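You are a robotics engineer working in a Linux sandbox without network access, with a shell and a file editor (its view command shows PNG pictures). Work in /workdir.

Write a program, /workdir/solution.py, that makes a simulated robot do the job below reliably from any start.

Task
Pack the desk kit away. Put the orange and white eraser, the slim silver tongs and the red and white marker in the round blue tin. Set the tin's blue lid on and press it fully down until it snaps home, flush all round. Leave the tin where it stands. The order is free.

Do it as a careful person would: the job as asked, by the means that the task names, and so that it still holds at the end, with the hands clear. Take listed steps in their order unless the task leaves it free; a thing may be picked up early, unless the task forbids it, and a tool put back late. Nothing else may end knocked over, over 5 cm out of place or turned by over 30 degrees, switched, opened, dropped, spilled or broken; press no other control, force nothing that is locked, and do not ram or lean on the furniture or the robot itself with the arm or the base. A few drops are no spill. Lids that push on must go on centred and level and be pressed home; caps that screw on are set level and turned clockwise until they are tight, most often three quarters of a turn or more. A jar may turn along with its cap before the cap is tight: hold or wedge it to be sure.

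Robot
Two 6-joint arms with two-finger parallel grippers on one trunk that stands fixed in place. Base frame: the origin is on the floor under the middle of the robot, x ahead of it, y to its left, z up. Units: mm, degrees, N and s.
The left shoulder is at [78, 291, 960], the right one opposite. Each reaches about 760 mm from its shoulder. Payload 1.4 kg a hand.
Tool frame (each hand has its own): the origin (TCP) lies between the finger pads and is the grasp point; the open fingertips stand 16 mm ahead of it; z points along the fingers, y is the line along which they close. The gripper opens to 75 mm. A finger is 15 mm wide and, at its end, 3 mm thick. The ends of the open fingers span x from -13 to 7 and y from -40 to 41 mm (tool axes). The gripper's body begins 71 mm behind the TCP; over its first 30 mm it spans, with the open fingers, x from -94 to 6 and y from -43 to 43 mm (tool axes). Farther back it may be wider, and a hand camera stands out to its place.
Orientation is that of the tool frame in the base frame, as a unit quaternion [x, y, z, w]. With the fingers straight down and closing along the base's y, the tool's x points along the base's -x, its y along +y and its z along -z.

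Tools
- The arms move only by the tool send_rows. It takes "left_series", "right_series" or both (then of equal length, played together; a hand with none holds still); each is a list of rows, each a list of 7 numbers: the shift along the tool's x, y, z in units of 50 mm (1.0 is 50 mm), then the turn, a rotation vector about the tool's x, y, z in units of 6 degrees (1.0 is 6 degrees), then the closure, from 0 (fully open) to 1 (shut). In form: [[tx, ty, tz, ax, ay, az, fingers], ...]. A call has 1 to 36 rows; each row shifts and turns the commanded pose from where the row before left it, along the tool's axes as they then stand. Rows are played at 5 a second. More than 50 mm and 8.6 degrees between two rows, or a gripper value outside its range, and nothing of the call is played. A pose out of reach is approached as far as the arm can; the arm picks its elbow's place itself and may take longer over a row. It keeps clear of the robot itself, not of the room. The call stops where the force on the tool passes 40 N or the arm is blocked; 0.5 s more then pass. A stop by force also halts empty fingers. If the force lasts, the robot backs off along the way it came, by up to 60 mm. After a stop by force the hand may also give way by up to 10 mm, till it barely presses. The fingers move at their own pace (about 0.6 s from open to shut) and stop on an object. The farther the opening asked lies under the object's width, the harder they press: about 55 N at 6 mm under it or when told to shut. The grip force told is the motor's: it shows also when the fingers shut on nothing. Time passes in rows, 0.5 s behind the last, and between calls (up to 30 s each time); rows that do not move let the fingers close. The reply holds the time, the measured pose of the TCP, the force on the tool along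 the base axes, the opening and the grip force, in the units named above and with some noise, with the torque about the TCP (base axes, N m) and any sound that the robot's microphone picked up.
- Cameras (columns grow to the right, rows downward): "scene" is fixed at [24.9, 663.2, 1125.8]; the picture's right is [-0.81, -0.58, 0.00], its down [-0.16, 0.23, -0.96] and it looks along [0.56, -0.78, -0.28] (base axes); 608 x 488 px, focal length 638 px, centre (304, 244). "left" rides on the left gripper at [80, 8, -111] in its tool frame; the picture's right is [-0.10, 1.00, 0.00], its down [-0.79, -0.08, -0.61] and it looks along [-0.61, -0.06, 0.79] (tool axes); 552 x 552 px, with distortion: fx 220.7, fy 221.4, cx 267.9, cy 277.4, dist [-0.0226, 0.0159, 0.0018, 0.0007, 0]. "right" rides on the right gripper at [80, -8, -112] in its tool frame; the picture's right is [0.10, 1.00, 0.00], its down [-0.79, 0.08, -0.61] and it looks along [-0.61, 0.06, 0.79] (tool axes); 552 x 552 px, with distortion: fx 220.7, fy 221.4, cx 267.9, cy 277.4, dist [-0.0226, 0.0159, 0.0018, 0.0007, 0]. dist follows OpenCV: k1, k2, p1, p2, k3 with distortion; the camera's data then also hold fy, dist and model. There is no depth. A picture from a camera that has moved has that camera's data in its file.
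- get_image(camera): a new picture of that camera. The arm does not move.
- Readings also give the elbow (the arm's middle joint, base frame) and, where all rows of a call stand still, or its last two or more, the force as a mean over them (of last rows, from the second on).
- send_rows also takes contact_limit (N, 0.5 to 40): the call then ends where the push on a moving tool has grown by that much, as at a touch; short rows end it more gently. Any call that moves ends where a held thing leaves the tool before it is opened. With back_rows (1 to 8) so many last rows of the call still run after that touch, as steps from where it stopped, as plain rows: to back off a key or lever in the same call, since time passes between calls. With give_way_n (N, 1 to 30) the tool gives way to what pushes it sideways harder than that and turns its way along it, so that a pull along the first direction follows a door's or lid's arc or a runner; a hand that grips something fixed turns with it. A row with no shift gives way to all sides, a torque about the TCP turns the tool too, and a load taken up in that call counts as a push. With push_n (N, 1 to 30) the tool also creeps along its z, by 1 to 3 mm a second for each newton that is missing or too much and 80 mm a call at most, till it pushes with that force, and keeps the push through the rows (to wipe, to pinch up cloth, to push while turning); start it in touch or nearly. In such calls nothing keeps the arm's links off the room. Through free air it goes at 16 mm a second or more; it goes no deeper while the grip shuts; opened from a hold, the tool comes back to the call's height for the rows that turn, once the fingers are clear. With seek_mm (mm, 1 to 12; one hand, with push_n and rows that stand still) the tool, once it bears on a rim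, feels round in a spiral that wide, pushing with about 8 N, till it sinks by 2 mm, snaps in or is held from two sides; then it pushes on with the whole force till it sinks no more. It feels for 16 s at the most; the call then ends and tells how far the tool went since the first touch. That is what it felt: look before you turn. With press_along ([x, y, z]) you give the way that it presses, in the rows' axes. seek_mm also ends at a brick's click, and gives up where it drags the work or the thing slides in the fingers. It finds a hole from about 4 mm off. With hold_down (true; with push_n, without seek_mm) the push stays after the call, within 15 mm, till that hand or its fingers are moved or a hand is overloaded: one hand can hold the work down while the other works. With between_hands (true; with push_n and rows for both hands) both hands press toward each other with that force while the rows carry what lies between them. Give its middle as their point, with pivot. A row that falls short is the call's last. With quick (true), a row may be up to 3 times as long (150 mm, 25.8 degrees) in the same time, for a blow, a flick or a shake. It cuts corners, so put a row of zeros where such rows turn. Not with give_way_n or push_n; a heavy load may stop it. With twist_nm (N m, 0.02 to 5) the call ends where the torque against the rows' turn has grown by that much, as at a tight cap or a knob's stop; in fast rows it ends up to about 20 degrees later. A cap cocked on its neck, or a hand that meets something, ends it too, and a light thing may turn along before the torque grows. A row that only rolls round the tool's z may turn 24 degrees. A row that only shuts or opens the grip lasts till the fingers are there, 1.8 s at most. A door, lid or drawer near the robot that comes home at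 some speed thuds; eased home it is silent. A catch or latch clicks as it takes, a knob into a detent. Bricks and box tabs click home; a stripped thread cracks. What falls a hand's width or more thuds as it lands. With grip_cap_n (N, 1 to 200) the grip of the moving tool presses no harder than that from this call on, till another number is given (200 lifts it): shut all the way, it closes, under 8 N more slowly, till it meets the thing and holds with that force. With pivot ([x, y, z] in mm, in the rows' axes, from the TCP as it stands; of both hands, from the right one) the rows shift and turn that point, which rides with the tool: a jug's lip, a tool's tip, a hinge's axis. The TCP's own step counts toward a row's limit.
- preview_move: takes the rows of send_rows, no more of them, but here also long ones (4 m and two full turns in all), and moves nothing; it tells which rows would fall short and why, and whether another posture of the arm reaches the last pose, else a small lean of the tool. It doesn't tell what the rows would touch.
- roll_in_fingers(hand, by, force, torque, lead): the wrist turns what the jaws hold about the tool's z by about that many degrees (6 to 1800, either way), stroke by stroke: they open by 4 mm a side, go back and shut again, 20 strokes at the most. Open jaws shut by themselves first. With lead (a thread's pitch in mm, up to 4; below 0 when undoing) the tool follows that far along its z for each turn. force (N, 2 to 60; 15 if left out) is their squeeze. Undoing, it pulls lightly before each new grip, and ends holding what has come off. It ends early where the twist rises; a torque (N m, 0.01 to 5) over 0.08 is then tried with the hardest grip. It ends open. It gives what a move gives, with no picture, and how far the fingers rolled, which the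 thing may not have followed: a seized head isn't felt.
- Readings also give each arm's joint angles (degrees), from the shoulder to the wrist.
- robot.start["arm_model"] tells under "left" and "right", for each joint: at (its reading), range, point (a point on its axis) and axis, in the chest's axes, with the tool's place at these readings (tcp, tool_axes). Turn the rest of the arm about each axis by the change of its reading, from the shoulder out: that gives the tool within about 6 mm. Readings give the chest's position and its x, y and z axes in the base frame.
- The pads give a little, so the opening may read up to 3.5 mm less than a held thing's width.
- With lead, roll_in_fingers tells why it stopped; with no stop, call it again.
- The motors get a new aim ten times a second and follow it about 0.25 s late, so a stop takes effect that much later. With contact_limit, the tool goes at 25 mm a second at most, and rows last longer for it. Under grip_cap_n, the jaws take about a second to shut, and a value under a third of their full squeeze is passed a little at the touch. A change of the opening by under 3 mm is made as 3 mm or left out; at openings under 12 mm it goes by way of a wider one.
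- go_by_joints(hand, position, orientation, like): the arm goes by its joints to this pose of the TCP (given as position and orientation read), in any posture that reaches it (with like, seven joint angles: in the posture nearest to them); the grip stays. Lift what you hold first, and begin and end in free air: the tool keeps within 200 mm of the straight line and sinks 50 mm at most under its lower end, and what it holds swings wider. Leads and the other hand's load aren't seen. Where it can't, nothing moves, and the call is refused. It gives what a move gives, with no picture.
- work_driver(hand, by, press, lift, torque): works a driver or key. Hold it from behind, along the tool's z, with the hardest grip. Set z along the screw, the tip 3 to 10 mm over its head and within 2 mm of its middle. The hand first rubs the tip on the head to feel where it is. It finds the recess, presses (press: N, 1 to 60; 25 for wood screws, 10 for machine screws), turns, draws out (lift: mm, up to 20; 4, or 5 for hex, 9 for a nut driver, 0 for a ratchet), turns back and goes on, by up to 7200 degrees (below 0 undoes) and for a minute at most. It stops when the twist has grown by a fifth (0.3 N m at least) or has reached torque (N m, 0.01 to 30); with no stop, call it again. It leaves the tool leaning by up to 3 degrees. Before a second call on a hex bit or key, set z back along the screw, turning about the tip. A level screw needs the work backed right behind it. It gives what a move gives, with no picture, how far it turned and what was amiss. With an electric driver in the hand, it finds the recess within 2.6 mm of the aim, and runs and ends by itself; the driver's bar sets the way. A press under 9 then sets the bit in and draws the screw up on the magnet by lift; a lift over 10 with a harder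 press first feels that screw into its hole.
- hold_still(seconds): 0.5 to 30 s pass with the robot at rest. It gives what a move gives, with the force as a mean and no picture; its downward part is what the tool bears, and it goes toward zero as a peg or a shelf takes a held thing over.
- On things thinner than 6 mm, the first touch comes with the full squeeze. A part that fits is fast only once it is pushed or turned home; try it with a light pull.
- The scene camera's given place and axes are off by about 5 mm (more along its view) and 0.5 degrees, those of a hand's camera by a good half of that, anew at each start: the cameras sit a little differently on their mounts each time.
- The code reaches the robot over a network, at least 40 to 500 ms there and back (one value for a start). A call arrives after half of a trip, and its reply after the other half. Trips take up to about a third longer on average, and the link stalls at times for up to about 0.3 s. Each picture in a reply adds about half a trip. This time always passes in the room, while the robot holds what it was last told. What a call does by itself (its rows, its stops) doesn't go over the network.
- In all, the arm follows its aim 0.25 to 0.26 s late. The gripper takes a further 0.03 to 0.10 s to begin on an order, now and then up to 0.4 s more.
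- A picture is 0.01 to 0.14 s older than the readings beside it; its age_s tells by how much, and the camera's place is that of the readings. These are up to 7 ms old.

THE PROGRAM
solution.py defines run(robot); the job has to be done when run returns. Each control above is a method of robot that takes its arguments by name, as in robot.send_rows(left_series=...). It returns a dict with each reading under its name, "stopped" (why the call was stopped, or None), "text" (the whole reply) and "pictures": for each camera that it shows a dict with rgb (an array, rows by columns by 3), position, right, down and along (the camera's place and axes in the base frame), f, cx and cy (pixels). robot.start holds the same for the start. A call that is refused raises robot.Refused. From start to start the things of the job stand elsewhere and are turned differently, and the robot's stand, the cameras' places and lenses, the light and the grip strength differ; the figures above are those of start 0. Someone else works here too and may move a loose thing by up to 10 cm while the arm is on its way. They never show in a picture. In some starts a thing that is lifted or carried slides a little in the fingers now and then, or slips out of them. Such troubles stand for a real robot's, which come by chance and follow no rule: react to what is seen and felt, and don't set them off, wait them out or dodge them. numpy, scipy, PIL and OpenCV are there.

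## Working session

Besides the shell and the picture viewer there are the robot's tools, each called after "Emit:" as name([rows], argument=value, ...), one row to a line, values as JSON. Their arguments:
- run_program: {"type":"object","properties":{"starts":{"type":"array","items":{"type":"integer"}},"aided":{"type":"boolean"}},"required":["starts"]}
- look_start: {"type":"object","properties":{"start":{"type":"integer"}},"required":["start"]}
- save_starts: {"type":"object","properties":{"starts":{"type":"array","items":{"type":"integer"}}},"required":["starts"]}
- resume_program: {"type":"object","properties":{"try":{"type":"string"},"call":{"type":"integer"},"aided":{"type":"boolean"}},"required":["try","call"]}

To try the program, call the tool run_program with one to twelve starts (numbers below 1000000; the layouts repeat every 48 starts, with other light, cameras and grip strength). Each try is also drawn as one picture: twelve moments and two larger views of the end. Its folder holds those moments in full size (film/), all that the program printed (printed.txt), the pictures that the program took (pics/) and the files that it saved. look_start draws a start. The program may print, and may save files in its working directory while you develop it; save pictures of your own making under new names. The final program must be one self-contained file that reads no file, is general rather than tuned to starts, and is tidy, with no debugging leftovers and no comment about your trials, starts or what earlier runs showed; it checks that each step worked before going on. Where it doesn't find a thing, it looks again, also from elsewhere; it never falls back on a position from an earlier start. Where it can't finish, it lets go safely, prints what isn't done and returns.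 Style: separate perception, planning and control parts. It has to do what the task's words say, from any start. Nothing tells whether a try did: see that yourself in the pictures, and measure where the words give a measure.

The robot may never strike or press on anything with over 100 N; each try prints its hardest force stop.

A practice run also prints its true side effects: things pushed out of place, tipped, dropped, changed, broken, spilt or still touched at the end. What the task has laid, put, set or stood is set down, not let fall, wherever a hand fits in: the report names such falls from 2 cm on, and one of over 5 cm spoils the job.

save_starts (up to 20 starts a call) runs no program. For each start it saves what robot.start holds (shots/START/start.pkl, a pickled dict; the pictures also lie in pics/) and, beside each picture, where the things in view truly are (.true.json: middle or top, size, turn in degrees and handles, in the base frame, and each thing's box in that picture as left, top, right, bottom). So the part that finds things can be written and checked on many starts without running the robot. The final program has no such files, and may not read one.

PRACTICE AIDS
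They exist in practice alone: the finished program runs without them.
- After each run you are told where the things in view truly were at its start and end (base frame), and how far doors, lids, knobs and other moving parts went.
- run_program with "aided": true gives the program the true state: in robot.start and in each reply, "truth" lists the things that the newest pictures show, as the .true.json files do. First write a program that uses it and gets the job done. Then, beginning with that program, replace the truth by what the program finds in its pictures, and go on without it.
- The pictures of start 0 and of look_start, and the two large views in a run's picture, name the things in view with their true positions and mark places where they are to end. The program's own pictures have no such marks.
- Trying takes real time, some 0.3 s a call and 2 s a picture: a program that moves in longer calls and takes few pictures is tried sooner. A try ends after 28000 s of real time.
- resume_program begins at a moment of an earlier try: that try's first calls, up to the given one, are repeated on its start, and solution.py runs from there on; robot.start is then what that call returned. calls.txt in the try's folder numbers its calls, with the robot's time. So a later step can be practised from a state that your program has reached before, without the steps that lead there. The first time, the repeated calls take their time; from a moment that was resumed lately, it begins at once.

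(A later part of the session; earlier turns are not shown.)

```bash
cd /workdir && cat src/g_job.py
```

```text
# ======================================================================================
# The job
# ======================================================================================

# Views are given by distance, tilt, swing and spin. Between them, those of the tin turn every joint.
TIN_VIEWS = [(330, 15, 0, 10), (330, 35, -50, -35), (260, 30, 0, -65), (240, 40, -25, -10),
             (230, 45, 0, 0), (220, 40, 25, 20), (330, 35, 50, 35), (260, 30, 0, 65)]
INSIDE_VIEWS = [(230, 25, 0, -60), (230, 25, 0, 60)]
THING_VIEWS = [(320, 5, 0, -25), (320, 5, 0, 25)]
LID_VIEWS = [(300, 35, -45, -30), (280, 25, 0, 0), (300, 35, 45, 30)]
# Views of the table: the direction from the tin (0 is away from the robot), how far out, and spin.
TABLE_VIEWS = {'left': [(80, 250, 0), (125, 260, 20), (180, 190, -20)], 'right': [(180, 190, 20), (-110, 245, 0)]}
SURE = .5
EASY, INFEASIBLE = 1.5, 40.             # costs of a plan
TRIES = 6
LID_WEIGHT = 1.2
CARRYING_GRIP = 12.                     # a hard grip would shoot out a light thing that slides


class Job:
    """The steps of the job, each with its own check."""

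    def __init__(self, robot):
        self.robot = robot
        self.hands = [Hand(robot, side) for side in ('left', 'right')]
        self.desk = None
        self.scene_pose = None
        self.contents = None            # the last maps of the tin's inside
        self.place = None               # where the thing in work was last known to be

    # Looking

    def make_way_for(self, hand):
        for other in self.hands:
            if other is not hand and norm(other.miss(rest_pose(other.arm))) > 50:
                other.travel(rest_pose(other.arm), self.desk.safe_height + 15)

    def look_at(self, hand, target, distance, tilt, swing, spin):
        self.make_way_for(hand)
        pose = viewpoint(hand.arm, target, distance, tilt, swing, spin)
        hand.travel(raised(hand.arm, pose, hand.points, self.desk.safe_height + 15), self.desk.safe_height + 10)
        return hand.look()

    def views_of(self, target, wishes, hand=None):
        hand = hand or min(self.hands, key=lambda hand: norm(target - hand.arm.base))
        return [self.look_at(hand, target, *wish).placed() for wish in wishes]

    def survey(self, hands, spin_by=0.):
        foot = self.desk.rim - TIN_HEIGHT * UP
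        return [self.look_at(hand, foot + out * heading(bearing(foot) + way), 330, 5, 0, spin + spin_by).placed()
                for hand in hands for way, out, spin in TABLE_VIEWS[hand.side]]

    def scene(self):
        return develop(self.robot.get_image(camera='scene')['pictures']['scene'])

    def first_pictures(self):
        """Pictures to find the tin in, each with how many degrees and mm its camera may be off."""
        yield develop(self.robot.start['pictures']['scene']), 3., 12.
        for hand in self.hands:
            hand.travel(rest_pose(hand.arm), 0.)
        yield self.scene(), 3., 12.
        for hand in self.hands:
            for azimuth in (-30., 0.):
                hand.travel(frame(hand_axes(azimuth * hand.arm.sign, 40.), rest_pose(hand.arm)[:3, 3] + [120, 0, 0]), 0.)
                yield hand.look().placed(), 6., 35.

    def find_tin(self):
        """The middle of the tin's rim and how far that may be off."""
        for camera, degrees, doubt in self.first_pictures():
            rim = search_tin(camera)
            traced = rim is not None and trace_rim(camera, rim, degrees)
            if traced:
                return carry(camera.pose @ inverse(traced[1].pose), rim[None])[0], doubt
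        raise Trouble('the open tin is not to be seen')

    def calibrate(self, hand, doubt):
        """Learns the arm's errors, and the rim's place within `doubt`, from views of the rim; returns the views."""
        views, sightings, first_rim = [], {}, self.desk.rim

        def sight(index, degrees):
            traced = trace_rim(views[index].placed(), self.desk.rim, degrees)
            if traced:
                sightings[index] = views[index], traced[0]

        def fit():
            while sightings:
                self.desk.rim, misfits = calibrate(hand.arm, list(sightings.values()), first_rim, doubt)
                note('  fit', list(sightings), misfits.round(2).tolist())
                if misfits.max() < 1:
                    return
                del sightings[list(sightings)[misfits.argmax()]]

        for further, spin_by in ((0, 0), (40, 12)):
            for distance, tilt, swing, spin in TIN_VIEWS:
                views.append(self.look_at(hand, self.desk.rim, distance + further, tilt, swing, spin + spin_by))
                sight(len(views) - 1, 9. if sightings else 15.)
                fit()
            hand.arm.mount_shift = mount_shift(views)
            fit()
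            for index in range(len(views)):
                sight(index, 4.)
            fit()
            note('cal', hand.side, self.desk.rim, hand.arm.mount_shift)
            if len(sightings) >= 6:
                return [view.placed() for view in views]
        raise Trouble(f'the {hand.side} camera does not show the rim well enough')

    def learn_the_desk(self):
        rim, doubt = self.find_tin()
        desk = self.desk = Desk(rim, things={})
        of_tin, of_table = [], []
        for hand in self.hands:
            tag('cal')
            of_tin += self.calibrate(hand, 0. if of_tin else doubt)
            tag('survey')
            of_table += self.survey([hand])
        desk.punch_yaw = punch_yaw(of_tin, desk.rim)
        for kind in KINDS:
            thing, sureness = search_thing(of_table, desk, kind, desk.rim, 480)
            note('found', kind.name, sureness)
            if sureness > SURE:
                desk.things[kind] = thing
        lid, sureness = search_lid(of_table, desk, lid_poses(desk, desk.rim, 450))
        if sureness > SURE:
            desk.lid = fit_edges(of_table, desk.rim, LID_SECTIONS, lid, (22, 22, 0, 0, 0, 0))[0]
        self.make_way_for(None)
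        traced = trace_rim(self.scene(), desk.rim, 3.)
        self.scene_pose = traced and traced[1].pose
        tag('inside none')
        self.contents = self.look_into_tin()

    def follow_tin(self):
        """Takes note if the tin has been shifted."""
        rim = None if self.scene_pose is None else rim_in(self.scene().at(self.scene_pose), self.desk.rim)
        note('tin', None if rim is None else rim - self.desk.rim)
        if rim is not None and norm(rim - self.desk.rim) > 2.5:
            self.desk.rim = rim

    def look_into_tin(self):
        cameras = self.views_of(self.desk.rim - 20 * UP, INSIDE_VIEWS, self.hands[0])
        return [tin_contents(camera, self.desk.rim) for camera in cameras]

    def is_in_tin(self, kind):
        tag('inside ' + kind.name)
        contents = self.look_into_tin()
        seen = any(shows_in_tin(kind, *maps) for maps in zip(self.contents, contents))
        check_inside(self.desk, seen)
        if seen:
            self.contents = contents
        return seen

    def search_near(self, kind, place):
        """The thing as it lies on the table near this place, or None."""
        if place is None:
            return None
        tag('locate ' + kind.name)
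        near = np.r_[place[:2], self.desk.table]
        thing, sureness = search_thing(self.views_of(near, THING_VIEWS), self.desk, kind, near, 220)
        note('locate', kind.name, sureness, thing and thing.centre)
        return thing if sureness > SURE else None

    def search_widely(self, kind):
        """The thing as it lies anywhere on the table, or None. A second round looks from elsewhere."""
        for spin_by in (0., -40.):
            tag('search ' + kind.name)
            guess, sureness = search_thing(self.survey(self.hands, spin_by), self.desk, kind, self.desk.rim, 480)
            note('search', kind.name, sureness, guess and guess.centre)
            thing = sureness > .3 and self.search_near(kind, guess.centre)
            if thing:
                return thing
        return None

    def pictures_for_lid(self):
        """Pictures to search in, with where and how widely: around the last place, all over, and from elsewhere."""
        if self.place is not None:
            near = np.r_[self.place[:2], self.desk.table]
            yield self.views_of(near, LID_VIEWS), near, 220
        for spin_by in (0., -40.):
            yield self.survey(self.hands, spin_by), self.desk.rim, 480

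    def locate_lid(self):
        """Finds how the lid lies, whether on the table or on the tin."""
        tag('locate lid')
        desk = self.desk
        for cameras, around, reach in self.pictures_for_lid():
            lid, sureness = search_lid(cameras, desk, lid_poses(desk, around, reach))
            note('locate lid', sureness, lid[:3, 3])
            if sureness > SURE:
                if norm((lid[:3, 3] - around)[:2]) > 90 or len(cameras) > len(LID_VIEWS):
                    cameras = self.views_of(lid[:3, 3], LID_VIEWS)
                    lid = search_lid(cameras, desk, lid_poses(desk, lid[:3, 3], 50))[0]
                desk.lid = fit_lid(cameras, desk, lid)
                self.place = desk.lid[:3, 3]
                check_lid(desk.lid)
                return
        raise Trouble('it is not to be seen')

    # Packing

    def choose_grasp(self, thing):
        """The best hand and grasp for packing a thing, and what the taking alone costs."""
        best = None, None, INFEASIBLE
        for hand in sorted(self.hands, key=lambda hand: norm(thing.centre - hand.arm.base)):
            grasp, cost = plan_packing(hand.arm, self.desk, thing)
            note('plan', hand.side, cost, grasp)
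            if cost < best[2]:
                best = hand, grasp, cost
            if cost < 1.5:
                break
        hand, grasp, cost = best
        return hand, grasp, grasp.cost(hand.arm, self.desk, thing)[0] if hand else cost

    def hover(self, hand, goal, opening):
        """Brings the hand just above a grasp and returns what its camera shows from there."""
        self.make_way_for(hand)
        hand.set_opening(opening)
        hand.travel(within_reach(hand.arm, shifted(goal, 45 * UP)), self.desk.safe_height)
        return hand.look().placed()

    def draw(self, thing, worth):
        """Draws a thing to a better place with a fingertip, unless that costs more than it is worth; tells which."""
        hand, goal, stroke, cost = min(((hand, *plan_drawing(hand.arm, self.desk, thing)) for hand in self.hands),
                                       key=lambda plan: plan[3])
        note('draw', hand.side, cost, worth, stroke, np.degrees(np.arccos(-goal[2, 2])))
        if cost > worth:
            return False
        tag('hover ' + thing.kind.name)
        seen = recheck(self.hover(hand, goal, FULL_OPENING), self.desk, thing)
        check_lying(thing, seen)
        if seen:
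            goal = seen.pose @ inverse(thing.pose) @ goal
            hand.set_opening(0.)
            hand.touch_down(goal, 3)
            hand.drag(shifted(goal, stroke), 2.)
            hand.rise(50)
            hand.set_opening(FULL_OPENING)
        return True

    def approach(self, thing):
        """Brings a hand just above a thing; returns the hand, its grasp and the thing as it now lies."""
        confirmed = False
        for look in range(6):
            self.place = thing.centre
            hand, grasp, cost = self.choose_grasp(thing)
            if not (thing.kind.rolls and look < 4 and cost > EASY and self.draw(thing, cost - EASY)):
                if hand is None:
                    raise Trouble('neither hand can take it')
                tag('hover ' + thing.kind.name)
                seen = recheck(self.hover(hand, grasp.pose(thing)[0], grasp.opening(thing)[0]), self.desk, thing)
                check_lying(thing, seen)
                if seen or confirmed:
                    return hand, grasp, seen or thing
            before, thing = thing, self.search_near(thing.kind, thing.centre)
            if thing is None:
                break
            confirmed = thing.matches(before)
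        raise Trouble('it does not lie where it was seen')

    def take(self, hand, grasp, thing):
        """Lifts a thing off the table and returns its pose in the tool's axes."""
        kind, goal = thing.kind, grasp.pose(thing)[0]
        hand.touch_down(goal, 8 if kind is TONGS else 4)
        if not hand.grip(*grasp.grip_range(thing)):
            note('shut', hand.opening, hand.miss(goal))
            raise Trouble('the fingers did not close on it')
        note('shut', hand.opening, hand.miss(goal))
        holding = grasp.holding(thing)[0]
        hand.stay(grip_cap_n=CARRYING_GRIP)
        hand.load = carry(holding, kind.points)
        hand.rise(50)
        check_held(hand, kind, holding, 'held')
        return holding

    def lay_in_tin(self, hand, kind, holding):
        """Lowers what the hand holds into the tin until it bears on something, and lets go."""
        desk = self.desk
        goal, cost, air = plan_release(hand.arm, desk, kind, holding, hand.opening)
        note('release', cost, 'air', air, (inverse(desk.punch) @ goal @ holding)[:3, 3])
        if cost > INFEASIBLE:
            raise Trouble('it cannot be laid in the tin as it is held')
        hand.travel(raised(hand.arm, goal, hand.points, desk.rim[2] + 20), desk.safe_height)
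        check_held(hand, kind, holding, 'over')
        hand.settle(shifted(goal, 22 * UP))
        for depth in np.arange(-6., air + 22, 8):
            aim = shifted(goal, -depth * UP)
            hand.straight(aim, GENTLE)
            note('lower', depth, hand.miss(aim))
            if hand.miss(aim)[2] < -9:
                break
        if (hand.pose @ holding)[2, 3] > desk.rim[2]:
            raise Trouble('it did not go down into the tin')
        check_held(hand, kind, holding, 'set')
        hand.let_go(hand.opening + 9)
        self.place = desk.rim
        hand.rise(70)
        hand.set_opening(FULL_OPENING)

    def pack(self, kind):
        desk = self.desk
        thing = desk.things.pop(kind, None) or self.search_near(kind, self.place)
        off_tin = np.inf if self.place is None else norm((self.place - desk.rim)[:2]) - TIN_RADIUS
        if not thing and not (off_tin < 60 and self.is_in_tin(kind)):
            thing = self.search_widely(kind)
            if not thing and off_tin > 0:
                raise Trouble('it is nowhere to be seen')
        if thing:
            hand, grasp, thing = self.approach(thing)
            self.lay_in_tin(hand, kind, self.take(hand, grasp, thing))
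            if not self.is_in_tin(kind):
                raise Trouble('it does not show in the tin')
        self.follow_tin()

    # The lid

    def approach_lid(self, opening):
        """Brings a hand just above the knob; returns the hand and the pose that has the knob between its fingers."""
        desk, confirmed = self.desk, False
        for _ in range(4):
            lid = desk.lid
            self.place = lid[:3, 3]
            hand, goal, cost = min(((hand, *plan_lid(hand.arm, desk, lid)) for hand in self.hands), key=lambda plan: plan[2])
            note('lid plan', hand.side, cost, np.degrees(np.arccos(-goal[2, 2])))
            if cost > INFEASIBLE:
                raise Trouble('neither hand can take it')
            tag('hover lid')
            seen = recheck_lid(self.hover(hand, goal, opening), desk, lid)
            if seen is not None or confirmed:
                desk.lid = lid if seen is None else seen
                check_lid(desk.lid)
                return hand, shifted(goal, (desk.lid - lid)[:3, 3])
            self.locate_lid()
            confirmed = norm((desk.lid - lid)[:3, 3]) < 8
        raise Trouble('it does not lie where it was seen')

    def take_lid(self):
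        """Lifts the lid by its knob; returns the hand and the lid's pose in the tool's axes."""
        hand, goal = self.approach_lid(KNOB_OPENING)
        hand.settle(shifted(goal, 12 * UP))
        hand.straight(shifted(goal, -2 * UP), GENTLE)
        lid, self.desk.lid = self.desk.lid, None
        if not hand.grip(15, 24):
            note('shut', hand.opening, hand.miss(goal))
            raise Trouble('the fingers did not close on the knob')
        note('shut', hand.opening, hand.miss(goal))
        holding = inverse(hand.pose) @ lid
        holding[1, 3] -= carry(holding, KNOB_HEIGHT * UP[None])[0, 1]
        hand.load, hand.weight = carry(holding, LID_SECTIONS[0]), LID_WEIGHT
        hand.rise(45)
        check_held(hand, None, holding, 'held')
        self.follow_tin()
        return hand, holding

    def set_lid_on(self, hand, holding):
        over, hook, level = lid_way(hand.arm, self.desk.rim, holding)
        hand.travel(within_reach(hand.arm, over[0]), self.desk.rim[2] + 32)
        check_held(hand, None, holding, 'over')
        hand.settle(over[1])
        check_held(hand, None, holding, 'near')
        self.place, hand.weight = self.desk.rim, LID_WEIGHT / 2
        for pose in hook:
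            hand.straight(pose, 4)
            note('hook', hand.miss(pose))
        check_held(hand, None, holding, 'hooked')
        hand.weight = 0.
        hand.stay(2, grip_cap_n=4)
        for pose in level:
            hand.straight(pose, 4)
            note('level', hand.miss(pose))
        check_held(hand, None, holding, 'level')
        hand.let_go(PRESS_OPENING)

    def press_home(self, hand, forces):
        """Presses with the fingertips to both sides of the knob, harder each time, until the lid snaps."""
        for force in forces:
            hand.press(force)
            note('press', force, hand.heard_snap, hand.miss(frame(origin=self.desk.rim)))
            if hand.heard_snap and force > 6:
                break
        hand.straight(hand.pose, 10)
        hand.set_opening(KNOB_OPENING)
        hand.rise(60)

    def close(self):
        desk = self.desk
        if desk.lid is None:
            self.locate_lid()
        if desk.lid_is_on or any(hand.heard_snap for hand in self.hands):
            hand, goal = self.approach_lid(PRESS_OPENING + 6)
            hand.settle(shifted(goal, 12 * UP))
            hand.straight(shifted(goal, -6 * UP), GENTLE)
            self.press_home(hand, (4, 8, 12, 16, 21))
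        else:
            hand, holding = self.take_lid()
            self.set_lid_on(hand, holding)
            self.press_home(hand, (4, 7, 10, 13))
        self.locate_lid()
        if not desk.lid_is_on:
            raise Trouble('it is not flush all round')
        if not any(hand.heard_snap for hand in self.hands):
            raise Trouble('it has not snapped home')

    # The whole

    def free(self, hand):
        """Puts back what the hand still holds, opens it and lifts it clear."""
        if len(hand.load):
            with suppress(Trouble):
                hand.travel(shifted(hand.taken_at, 15 * UP), self.desk.safe_height)
                hand.straight(shifted(hand.taken_at, -10 * UP), GENTLE)
        if hand.closure > 0:
            hand.let_go(hand.opening + 12)
            hand.rise(max(self.desk.safe_height + 30 - hand.pose[2, 3], 40))
            hand.set_opening(FULL_OPENING)

    def attempt(self, name, step):
        """Repeats a step until it has worked; tells whether it has."""
        self.place = None
        for _ in range(TRIES):
            try:
                step()
                return True
            except Trouble as trouble:
                print(f'{name}: {trouble}')
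                note('TROUBLE', name, trouble, getattr(trouble, 'place', 0) - (self.desk.rim if self.desk else 0))
                if isinstance(trouble, Slipped):
                    self.place = trouble.place
                for hand in self.hands:
                    with suppress(Trouble):
                        self.free(hand)
        return False

    def run(self):
        """Does the job and returns what is left undone."""
        if not self.attempt('desk', self.learn_the_desk):
            return ['nothing packed', 'lid not home']
        undone = [f'{kind.name} not in the tin' for kind in KINDS
                  if not self.attempt(kind.name, lambda: self.pack(kind))]
        if undone or not self.attempt('lid', self.close):
            undone.append('lid not home')
        with suppress(Trouble):
            self.make_way_for(None)
        return undone


def run(robot):
    undone = Job(robot).run()
    print('Not done: ' + '; '.join(undone) if undone else 'Done: the three things are in the tin and its lid is home.')
```

```bash
cd /workdir && cat src/f_hand.py
```

```text
# ======================================================================================
# Control
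# ======================================================================================

NOTHING = np.zeros((0, 3))
GENTLE = 2.5                            # mm a row, on the way to a touch


class Trouble(Exception):
    """A step did not work."""


class Slipped(Trouble):
    """What a hand held has left it at this place."""

    def __init__(self, place):
        super().__init__('it slipped out of the fingers')
        self.place = place


class Hand:
    """Moves one arm to true poses, making up for its joints' friction, and works its gripper and camera."""

    FRICTION = np.array([.15, .75, .4, .22, .25, .17])     # how far each joint trails its aim
    STICKING = np.array([1., 4., 2., 1.5, 2., 1.])       # how fast that turns round with the joint

    def __init__(self, robot, side):
        self.robot, self.side = robot, side
        self.arm = Arm(robot.start, side)
        self._read(robot.start)
        self.mount = inverse(self.arm.tool(self.q)) @ Camera(robot.start['pictures'][side]).pose
        self.aim = self.q.copy()        # the commanded joint angles
        self.lead = np.zeros(6)         # the part of aim - q that friction takes
        self.droop = np.zeros(6)        # the part that stays whichever way a joint turns
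        self.closure = 0.
        self.load = NOTHING             # points of what it holds, in tool axes
        self.weight = 0.
        self.taken_at = None
        self.heard_snap = False

    def _read(self, reply):
        axes = Rotation.from_quat(reply[self.side + '_orientation']).as_matrix()
        self.q = self.arm.joints(frame(axes, reply[self.side + '_position']))
        self.opening = reply[self.side + '_opening']
        self.stopped = reply.get('stopped')

    @property
    def play(self):
        return self.lead / self.FRICTION

    @property
    def pose(self):
        return self.arm.true_tool(self.q, self.play)

    @property
    def points(self):
        return np.vstack([hand_points(self.opening), self.load])

    def _aim_for(self, q):
        return q + self.droop - self.weight * self.arm.yielding(q)

    def _lead_for(self, move):
        self.lead = np.clip(self.lead + self.STICKING * move, -self.FRICTION, self.FRICTION)
        return self.lead

    def _send(self, rows, **options):
        """Plays rows of shift and turn; tells whether they all ran."""
        series = [[*map(float, np.r_[shift / 50, rotation / 6]), self.closure] for shift, rotation in rows]
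        try:
            reply = self.robot.send_rows(**{self.side + '_series': series}, **options)
        except self.robot.Refused as refusal:
            self.aim = self._aim_for(self.q)
            raise Trouble(f'a move was refused ({refusal})') from None
        self._read(reply)
        text = reply['text']
        if 'snap' in text or 'pop' in text:
            self.heard_snap = text.rfind('snap') > text.rfind('pop')
        self.arm.berth += 3. * ("the robot's body" in text)
        cut_short = bool(self.stopped) or 'out of reach' in text
        if cut_short:
            self.aim = self._aim_for(self.q)
        if len(self.load) and (self.opening < 2 or 'left the tool' in str(self.stopped)):
            self.load, self.weight = NOTHING, 0.
            raise Slipped(self.pose[:3, 3])
        return not cut_short

    def _play(self, aims, step):
        poses = self.arm.tool(np.vstack([self.aim, aims]))
        rows, last = [], poses[0]
        for pose, following in zip(poses[1:], [*poses[2:], None]):
            if following is not None:
                shift, rotation = difference(last, following)
                if norm(shift) < step and norm(rotation) < min(8., step / 3):
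                    continue
            shift, rotation = difference(last, pose)
            parts = int(max(norm(shift) / (1.6 * step), norm(rotation) / 8.4)) + 1
            rows += [(turn(-rotation * i / parts) @ shift / parts, rotation / parts) for i in range(parts)]
            last = pose
        self.aim = aims[-1]
        return all(self._send(rows[first:first + 36]) for first in range(0, len(rows), 36))

    def _follow(self, path, step):
        """Leads the joints through these readings, `step` mm a row; tells whether it went all the way."""
        aims = [self._aim_for(q) + self._lead_for(q - before) for before, q in zip([self.q, *path], path)]
        return self._play(np.array(aims), step)

    def _check_aim(self):
        """At rest in free air the joints stand near their aim; if they seem not to, the aim was mistaken."""
        expected = self._aim_for(self.q) + self.lead
        note('aim', self.side, self.aim - expected)
        if np.any(np.abs(self.aim - expected) > self.FRICTION + 1.5):
            self.aim = expected

    def stay(self, count=1, **options):
        self._send([(np.zeros(3), np.zeros(3))] * count, **options)

    def miss(self, goal):
        return goal[:3, 3] - self.pose[:3, 3]

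    def straight(self, goal, step):
        self._follow(self.arm.readings_for(line(self.pose, goal, min(step, 8.)), self.play), step)

    def rise(self, by):
        self.straight(within_reach(self.arm, shifted(self.pose, by * UP)), 14.)

    def travel(self, goal, height):
        """Goes to a pose over everything that is lower than `height`, and comes to rest."""
        for _ in range(2):
            self._check_aim()
            if self._follow(overhead_path(self.arm, self.pose, goal, self.points, height), 30.):
                break
            if self.stopped:
                raise Trouble(f'the {self.side} arm was stopped on its way ({self.stopped})')
        self.stay()
        self._check_aim()

    def settle(self, goal):
        """Goes to a pose in free air and corrects what friction and load leave of the way."""
        self.straight(goal, 10.)
        for _ in range(4):
            miss = norm(self.miss(goal) * [1, 1, .6])
            if miss > 20:
                raise Trouble(f'the {self.side} hand did not get to its place')
            if miss < 2:
                break
            move, before = joint_step(self.arm, self.q, self.pose, goal), self.q
            if not self._play((self.aim + 1.15 * move)[None], 30.):
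                return
            self._lead_for(self.q - before)
        self.droop += .5 * np.clip(self.aim - self._aim_for(self.q) - self.lead, -1, 1)

    def touch_down(self, goal, beyond):
        """Comes down gently on a pose, aiming a little beyond it, and further if the joints stick above it."""
        self.settle(shifted(goal, 12 * UP))
        for _ in range(3):
            self.straight(shifted(goal, -beyond * UP), GENTLE)
            note('down', self.miss(goal))
            if self.miss(goal)[2] > -1.5:
                break
            beyond += 5

    def drag(self, goal, force):
        """Bears down on what it touches with about this force on the way to the goal."""
        self.weight = -force
        self.straight(self.pose, 6.)
        self.straight(goal, 4.)
        self.weight = 0.

    def press(self, force):
        """Leans on what it touches with about this force, straight down."""
        self._play((self._aim_for(self.q) + force * self.arm.yielding(self.q))[None], 10.)
        self.stay(2)

    def set_opening(self, opening):
        self.closure = float(np.clip(1 - opening / FULL_OPENING, 0, 1))
        self.stay(3, grip_cap_n=200)

    def grip(self, least, most):
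        """Shuts the fingers; tells whether they stopped between these openings."""
        self.set_opening(0.)
        self.stay()
        self.taken_at = self.pose
        return least < self.opening < most

    def let_go(self, opening):
        self.load, self.weight = NOTHING, 0.
        self.set_opening(opening)
        self.stay()

    def look(self):
        camera = develop(self.robot.get_image(camera=self.side)['pictures'][self.side])
        self.q = self.arm.joints(camera.pose @ inverse(self.mount))
        blank_hand(camera, shifted(self.mount, self.arm.mount_shift), self.opening)
        return View(camera, self.arm, self.q, self.play, self.mount)
```

```bash
cd /workdir && cat src/c_things.py
```

```text
def ramp(value, low, high):
    return np.clip((value - low) / (high - low), 0, 1)


def seen_mean(values, unseen=0.):
    """The mean along the last axis of the values that are not NaN."""
    count = np.isfinite(values).sum(-1)
    return np.where(count > 0, np.nansum(values, -1) / np.maximum(count, 1), unseen)


def redness(levels):
    red, green, blue = np.moveaxis(levels, -1, 0)
    return ramp(red - green - 1.2 * np.abs(green - blue), .1, .45)


def orangeness(levels):
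    red, green, blue = np.moveaxis(levels, -1, 0)
    return ramp(np.minimum(red - green, 1.6 * (green - blue)), .06, .25)


def whiteness(levels):
    return ramp(np.ptp(levels, axis=-1), .4, .15) * ramp(levels.mean(-1), 3.7, 4.3)


def box_section(x, half_width, bottom, top):
    return [(x, -half_width, bottom), (x, half_width, bottom), (x, half_width, top), (x, -half_width, top)]


def round_section(x, radius, count=16):
    return np.roll(circle(x * UP, radius, count), 1, axis=1)


@dataclass(eq=False)
class Kind:
    """One of the things to be packed. It lies along its own x."""
    name: str
    size: tuple
    sections: np.ndarray                # its outline at each end and wherever its colour changes
    colours: tuple                      # a colour's test and the stretch along x that has to pass it
    most_roll: float                    # how far the line of the fingers may slope when they take it
    most_offset: float                  # how far from its middle it may be held

    @property
    def rolls(self):
        return self.sections.shape[1] > 4

    @property
    def points(self):
        length, width, height = np.array(self.size) / 2
        section = grid([-width, 0., width], [-height, height])
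        if self.rolls:
            section = height * heading(np.arange(0., 360., 45.))[:, :2]
        return np.array([(x, y, z) for x in np.linspace(-length, length, int(length / 5) + 1) for y, z in section])


ERASER = Kind('eraser', (62., 22., 12.), np.array([box_section(x, 11, -6, 6) for x in (-31, 9, 31)], float),
              ((orangeness, -28, 5), (whiteness, 13, 28)), 14., 16.)
MARKER = Kind('marker', (135., 19., 18.), np.array([round_section(x, 9) for x in (-67.5, -62, 20, 67.5)]),
              ((redness, 24, 64), (whiteness, -56, 16)), 20., 42.)
TONGS = Kind('tongs', (120., 11., 7.), np.array([box_section(-60, 4.5, -3.5, 7), box_section(60, 4, -3.5, -.5)]),
             (), 7., 30.)
KINDS = MARKER, ERASER, TONGS
# The lid, about its own z from the middle of its lower edge.
LID_SECTIONS = np.array([circle(height * UP, radius, 48) for radius, height in ((LID_RADIUS, 0), (100.5, 14))])
KNOB_HEIGHT = 28.
LID_DEPTH = 14.                         # of its lower edge under the rim, once it is home


@dataclass
class Thing:
    """Where such a thing lies."""
    kind: Kind
    centre: np.ndarray
    yaw: float

    @property
    def pose(self):
        return frame(turn(UP * self.yaw), self.centre)

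    def matches(self, other):
        return norm(other.centre - self.centre) < 9 and abs((other.yaw - self.yaw + 90) % 180 - 90) < 7


def level_poses(centres, yaws):
    return frame(turn(np.asarray(yaws)[..., None] * UP), centres)


def behind_tin(camera, rim, points):
    """Which points the tin hides or holds."""
    start = (points - rim)[..., :2]
    rise = np.clip((rim[2] - points[..., 2:]) / np.maximum(camera.place[2] - points[..., 2:], 1), 0, 1)
    way = rise * (camera.place - points)[..., :2]
    nearest = start + way * np.clip(-dot(start, way) / (dot(way, way) + 1e-9), 0, 1)[..., None]
    return (norm(nearest) < TIN_RADIUS + 1) & (points[..., 2] < rim[2])


def table_colours(camera, rim, points):
    return np.where(behind_tin(camera, rim, points)[..., None], np.nan, camera.sample(camera.project(points)))


def likeness(camera, rim, kind, poses):
    """For each pose: how much (0 to 1) the picture shows such a thing there, and what share of it is in view."""
    half = kind.size[0] / 2
    x = np.linspace(5 - half, half - 5, 9)
    first, last = kind.sections[[0, -1]]
    sections = first + (last - first) * ((x + half) / (2 * half))[:, None, None]
    eye = unit(carry(inverse(poses), camera.place[None])[:, 0])
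    across = unit(np.cross([1., 0., 0.], eye))
    extents = np.einsum('skc,nc->nsk', sections, across)
    spine = np.c_[x, 0 * x, sections[..., 2].max(1) - kind.size[2] / 4]
    inner = [spine + side * kind.size[1] / 5 * across[:, None] * [1, 1, 0] for side in (1, -1)]
    outer = [spine * [1, 0, 0] + across[:, None] * offsets[..., None] for offsets in (extents.max(2) + 4, extents.min(2) - 4)]
    beyond = half + (5 + kind.size[2] / 2 * np.abs(eye[:, 0])) / norm(eye[:, 1:])
    probes = np.concatenate([*inner, *outer, beyond[:, None, None] * [[-1, 0, 0], [1, 0, 0]]], 1)
    levels = table_colours(camera, rim, carry(poses, probes))
    on, beside = (levels[:, first:first + 18].reshape(-1, 2, 9, 3) for first in (0, 18))
    if kind.colours:
        terms = [seen_mean(test(on[:, :, (x > low) & (x < high)])) for test, low, high in kind.colours]
        terms += [.25 + .75 * seen_mean(ramp(norm(on - beside), .1, .6))]
    else:
        terms = [seen_mean(ramp((on - beside).mean(-1), .03, .25)), seen_mean(ramp(on[..., 0] - on[..., 2], .4, .2)) ** 2]
    ends = np.nan_to_num(ramp(norm(on[:, :, [0, -1]].mean(1) - levels[:, 36:]), .08, .45), nan=.5)
    return np.prod(terms + [.45 + .55 * ends], (0, 2)), np.isfinite(on + beside).mean((1, 2, 3))


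def likely_poses(camera, rim, kind, around, reach):
    """Poses worth trying: those with the thing's coloured or shiny part on a spot that stands out."""
    steps = span(reach, 2.5)
    spots = around + grid(steps, steps, [0.])
    levels = table_colours(camera, rim, spots)
    cue, middle = levels.mean(-1), 0.
    if kind.colours:
        test, low, high = kind.colours[0]
        cue, middle = test(levels), (low + high) / 2
    cue = np.nan_to_num(cue, nan=9.).reshape(len(steps), -1).astype(np.float32)
    size = int(kind.size[1] / 1.25) | 1
    cue = np.where(cue < 9, cv2.morphologyEx(cue, cv2.MORPH_TOPHAT, np.ones((size, size), np.uint8)), 0)
    cue = cv2.GaussianBlur(cue, (0, 0), kind.size[1] / 12)
    cue = (cue * (cue >= cv2.dilate(cue, np.ones((3, 1), np.uint8)))
           * (cue >= .9 * cv2.dilate(cue, np.ones((1, 3), np.uint8)))).ravel()
    spots = spots[np.argsort(-cue)[:min(500, (cue > .05).sum())]]
    return level_poses(spots[:, None], np.arange(0., 360., 6.)).reshape(-1, 4, 4) @ frame(origin=[-middle, 0, 0])


def best_nearby(score, pose, reach, rounds=4):
    """The best-scoring pose within these shifts along, and turns about, this pose's axes, and its score."""
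    def poses(choices):
        return pose @ frame(turn(choices[:, 3:]), choices[:, :3])

    choice, cost = best_choice(lambda choices: -score(poses(choices)), np.outer(reach, [-1, 1]), rounds, 150)
    return poses(choice[None])[0], -cost


def visible_edges(camera, sections, pose):
    """Points, in a convex body's axes, on those of its edges that face the camera, and the edges' directions."""
    eye = carry(inverse(pose), camera.place[None])[0]
    following = np.roll(sections, -1, 1)
    facing = dot(np.cross((following - sections)[:-1], np.diff(sections, axis=0)), eye - sections[:-1]) > 0
    axis, count = (sections[-1] - sections[0]).mean(0), sections.shape[1]
    faces = np.vstack([[axis @ (sections[0, 0] - eye) > 0] * count, facing, [axis @ (eye - sections[-1, 0]) > 0] * count])
    rings = faces[:-1] | faces[1:]
    lengthwise = (np.logical_or if count == 4 else np.logical_xor)(facing, np.roll(facing, 1, 1))
    starts = np.vstack([sections[rings], sections[:-1][lengthwise]])
    return edge_points(camera, pose, starts, np.vstack([following[rings], sections[1:][lengthwise]]))


def edge_points(camera, pose, starts, ends):
    """Points a few pixels apart on straight edges given in a body's axes, and the edges' directions."""
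    pixels = norm(camera.project(carry(pose, ends)) - camera.project(carry(pose, starts)))
    counts = np.clip(np.ceil(pixels / 5), 1, 30).astype(int)
    parts = np.concatenate([(np.arange(count) + .5) / count for count in counts])
    ways = np.repeat(ends - starts, counts, 0)
    return np.repeat(starts, counts, 0) + parts[:, None] * ways, unit(ways)


def edge_contrast(camera, poses, points, ways, gap=1.3):
    """0 to 1 for each pose and edge point: how much the picture differs to the edge's two sides."""
    here = camera.project(carry(poses, points))
    across = gap * unit(camera.project(carry(poses, points + ways)) - here + 1e-9)[..., ::-1] * [1, -1]
    step = norm(camera.sample(here + across) - camera.sample(here - across))
    return step / (step + .35)


def fit_edges(cameras, rim, sections, pose, reach):
    """The pose within `reach` of this one at which a body's edges stand out best, and how well (0 to 1)."""
    def shown_edges(camera):
        points, ways = visible_edges(camera, sections, pose)
        shown = ~behind_tin(camera, rim, carry(pose, points))
        return points[shown], ways[shown]

    def contrast(poses):
        return seen_mean(np.hstack([edge_contrast(camera, poses, *edge, gap) for camera, edge in zip(cameras, edges)]))

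    for gap, share in ((2.5, 1.), (1.3, .3)):
        edges = [shown_edges(camera) for camera in cameras]
        pose, score = best_nearby(contrast, pose, share * np.array(reach), 2 * np.count_nonzero(reach) - 2)
    return pose, score


def search_thing(cameras, desk, kind, around, reach):
    """Where within `reach` such a thing lies on the table, and how sure (0 to 1) the pictures are of it."""
    around = np.r_[around[:2], desk.table + kind.size[2] / 2]
    candidates = []
    for camera in cameras:
        poses = likely_poses(camera, desk.rim, kind, around, reach)
        if len(poses):
            scores = np.prod(likeness(camera, desk.rim, kind, poses), 0)
            for _ in range(2):
                best = poses[scores.argmax()]
                if scores.max() > .15 and all(norm((best - other)[:3, 3]) > 12 for other in candidates):
                    candidates.append(best)
                scores[norm((poses - best)[:, :3, 3]) < 60] = 0
    if not candidates:
        return None, 0.
    sureness, camera, pose = max((weigh(cameras, desk.rim, kind, pose) for pose in candidates), key=lambda w: w[0])
    return fit_thing(camera, desk.rim, kind, pose)[0], sureness


def fit_thing(camera, rim, kind, pose):
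    """The thing lying near this pose whose edges stand out best, and how well (0 to 1)."""
    ways_round = [pose, pose @ frame(turn(180 * UP))][:1 if kind.colours else 2]
    pose, contrast = max((fit_edges([camera], rim, kind.sections, pose, (14, 8, 0, 0, 0, 9)) for pose in ways_round),
                         key=lambda fit: fit[1])
    return Thing(kind, pose[:3, 3], bearing(pose[:3, 0])), contrast


def recheck(camera, desk, thing):
    """The thing as a picture from close by shows it, or None unless it lies about where it did."""
    found, sureness = search_thing([camera], desk, thing.kind, thing.centre, 100)
    guesses = [thing, found] if sureness > .3 else [thing]
    fits = [fit_thing(camera, desk.rim, thing.kind, guess.pose) for guess in guesses]
    note('recheck', sureness, *[(round(c, 2), t.centre[:2] - thing.centre[:2], round(t.yaw - thing.yaw, 1)) for t, c in fits])
    seen, contrast = max(fits, key=lambda fit: fit[1])
    seen.yaw = thing.yaw + (seen.yaw - thing.yaw + 90) % 180 - 90
    return seen if contrast + .3 * sureness > .55 and thing.matches(seen) else None


def weigh(cameras, rim, kind, candidate):
    """How well the pictures together bear out a thing near this pose, the best of them, and the pose in it."""
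    scores, weights, poses = [], [], []
    for camera in cameras:
        pose, _ = best_nearby(lambda p: np.prod(likeness(camera, rim, kind, p), 0), candidate,
                              (10 if kind.colours else 30, 7, 0, 0, 0, 7), 2)
        score, share = likeness(camera, rim, kind, pose[None])
        sight = camera.place - pose[:3, 3]
        scores.append(score[0])
        weights.append(share[0] ** 2 * ramp(sight[2] / dot(sight, sight), 1 / 2000, 1 / 500))
        poses.append(pose)
    votes = np.multiply(scores, weights)
    return votes.sum() / (sum(weights) + .3), cameras[votes.argmax()], poses[votes.argmax()]


def tin_contents(camera, rim):
    """The log colour levels of what shows through the tin's mouth, as a map with 1.5 mm between points."""
    steps = span(90, 1.5)
    spots = rim + grid(steps, steps, [-40.])
    pixels = camera.project(spots)
    through = np.maximum(norm((camera.on_level(pixels, rim[2]) - rim)), norm((spots - rim)[:, :2])) < 92
    return np.where(through[:, None], camera.sample(pixels), np.nan).reshape(len(steps), -1, 3).astype(np.float32)


def shows_in_tin(kind, before, now):
    """Whether a map of the tin shows the thing's colour or, for bare steel, a gleam or shade that is new."""
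    if kind.colours:
        shown, least = kind.colours[0][0](now) > .6, 40
    else:
        grey, near = now.mean(2) - seen_mean((now - before).ravel()), np.ones((5, 5), np.uint8)
        brightest, darkest = (cv2.dilate(np.nan_to_num(sign * before.mean(2), nan=9.), near) * sign for sign in (1, -1))
        shown, least = (grey > brightest + .2) | (grey < darkest - .2), 200
    return cv2.morphologyEx(shown.astype(np.uint8), cv2.MORPH_OPEN, np.ones((2, 2), np.uint8)).sum() * 1.5 ** 2 > least


def lid_poses(desk, around, reach):
    """The ways the lid may lie near a place: home, across the rim, flat on the table, or leaning on the tin."""
    steps = span(reach, max(7., reach / 36))
    away = (around - desk.rim) * [1, 1, 0] + grid(steps, steps, [0.]) + 1e-6
    distance = norm(away)

    def poses(where, tilt, height):
        tilt, height = (np.broadcast_to(value, where.shape)[where, None] for value in (tilt, height))
        return frame(turn(np.degrees(tilt) * np.cross(UP, unit(away[where]))), desk.rim + away[where] + height * UP)

    across = np.arctan2(LID_DEPTH - 1, TIN_RADIUS - distance / 2)
    ways = [frame(origin=desk.rim - LID_DEPTH * UP)[None],
            poses(distance < TIN_RADIUS + 10, across, -np.sin(across) * distance / 2),
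            poses(distance > TIN_RADIUS + LID_RADIUS - 10, 0., -TIN_HEIGHT)]
    for tilt in np.radians(np.arange(8., 60., 7.)):
        foot = distance + LID_RADIUS * np.cos(tilt) - TIN_RADIUS
        gap = foot - min(TIN_HEIGHT / np.tan(tilt), 2 * LID_RADIUS * np.cos(tilt))
        ways.append(poses((gap > -45) & (gap < 12) & (distance > 70), tilt, LID_RADIUS * np.sin(tilt) - TIN_HEIGHT))
    return np.concatenate(ways)


def on_tin_wall(camera, rim, points):
    """Which points show in front of the tin's outer wall."""
    rays = points - camera.place
    rays = rays / np.minimum(rays[..., 2:], -1e-6)
    top, foot = ((camera.place + rays * (height - camera.place[2]) - rim)[..., :2] for height in (rim[2], rim[2] - TIN_HEIGHT))
    way = foot - top
    nearest = top + way * np.clip(-dot(top, way) / (dot(way, way) + 1e-9), 0, 1)[..., None]
    return (norm(nearest) < TIN_RADIUS + 4) & (norm(top) > TIN_RADIUS - 4)


def search_lid(cameras, desk, poses):
    """The best of these poses for the middle of the lid's lower edge, and how sure the pictures are of it."""
    inner, outer = (np.vstack([circle(0., radius, 20) for radius in radii]) for radii in ((75., 92.), (114., 128.)))
    votes, weights = 0., .3
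    for camera in cameras:
        facing = carry(inverse(poses), camera.place[None]) @ outer.T > 0
        on = carry(poses, inner + LID_DEPTH * UP)
        off = carry(poses, outer) + np.where(facing, 0., 17.).transpose(0, 2, 1) * poses[:, None, :3, 2]
        levels, beside = table_colours(camera, desk.rim, on), table_colours(camera, desk.rim, off)
        blue, beside = (ramp(colours[..., 2] - colours[..., 0], .2, .5) for colours in (levels, beside))
        blue = np.maximum(blue, ramp(levels.min(-1), 5., 5.3) * (seen_mean(blue)[:, None] > .2))    # glare
        weights = weights + np.isfinite(blue + beside).mean(1)
        votes = votes + (np.nansum((1.5 * blue - .5) * ~on_tin_wall(camera, desk.rim, on), 1)
                         - np.nansum(beside * ~on_tin_wall(camera, desk.rim, off), 1)) / len(inner)
    return poses[(votes / weights).argmax()], (votes / weights).max()


def fit_lid(cameras, desk, lid):
    """The lid's pose near this one by its edges, however it leans."""
    return fit_edges(cameras, desk.rim, LID_SECTIONS, lid, (14, 14, 14, 9, 9, 0))[0]


def recheck_lid(camera, desk, lid):
    """The lid's pose as a picture from close by shows it, or None unless it lies about where it did."""
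    found, _ = search_lid([camera], desk, lid @ frame(origin=grid(span(100, 5.), span(100, 5.), [0.])))
    seen, contrast = max((fit_edges([camera], desk.rim, LID_SECTIONS, guess, (16, 16, 0, 0, 0, 0)) for guess in (lid, found)),
                         key=lambda fit: fit[1])
    note('recheck lid', contrast, (found - lid)[:3, 3], (seen - lid)[:3, 3])
    return seen if contrast > .34 and norm((seen - lid)[:3, 3]) < 12 else None


# The hole punch that lives in the tin, in its own axes from the middle of the rim: its plate,
# and the outline of its head and lever, which rise along y.
PUNCH_PLATE = -37.5, 77.5, 52.5, -69.
PUNCH_ENDS = -35., 75.
PUNCH_OUTLINE = np.array([[-44, -44], [-33, -43], [0, -22], [20, -12], [47, -5]], float).T


def punch_yaw(cameras, rim):
    """Which way the punch's x points, by the edges of its lever."""
    sides = np.array([np.c_[np.full(5, x), PUNCH_OUTLINE.T] for x in PUNCH_ENDS])
    starts = np.vstack([*sides[:, :-1], sides[0, [0, 1, -1]]])
    ends = np.vstack([*sides[:, 1:], sides[1, [0, 1, -1]]])
    poses = level_poses(rim, np.arange(0., 360., 1.5))
    scores = sum(seen_mean(edge_contrast(camera, poses, *edge_points(camera, poses[0], starts, ends), 2.))
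                 for camera in cameras)
    return bearing(poses[scores.argmax(), :3, 0])
```

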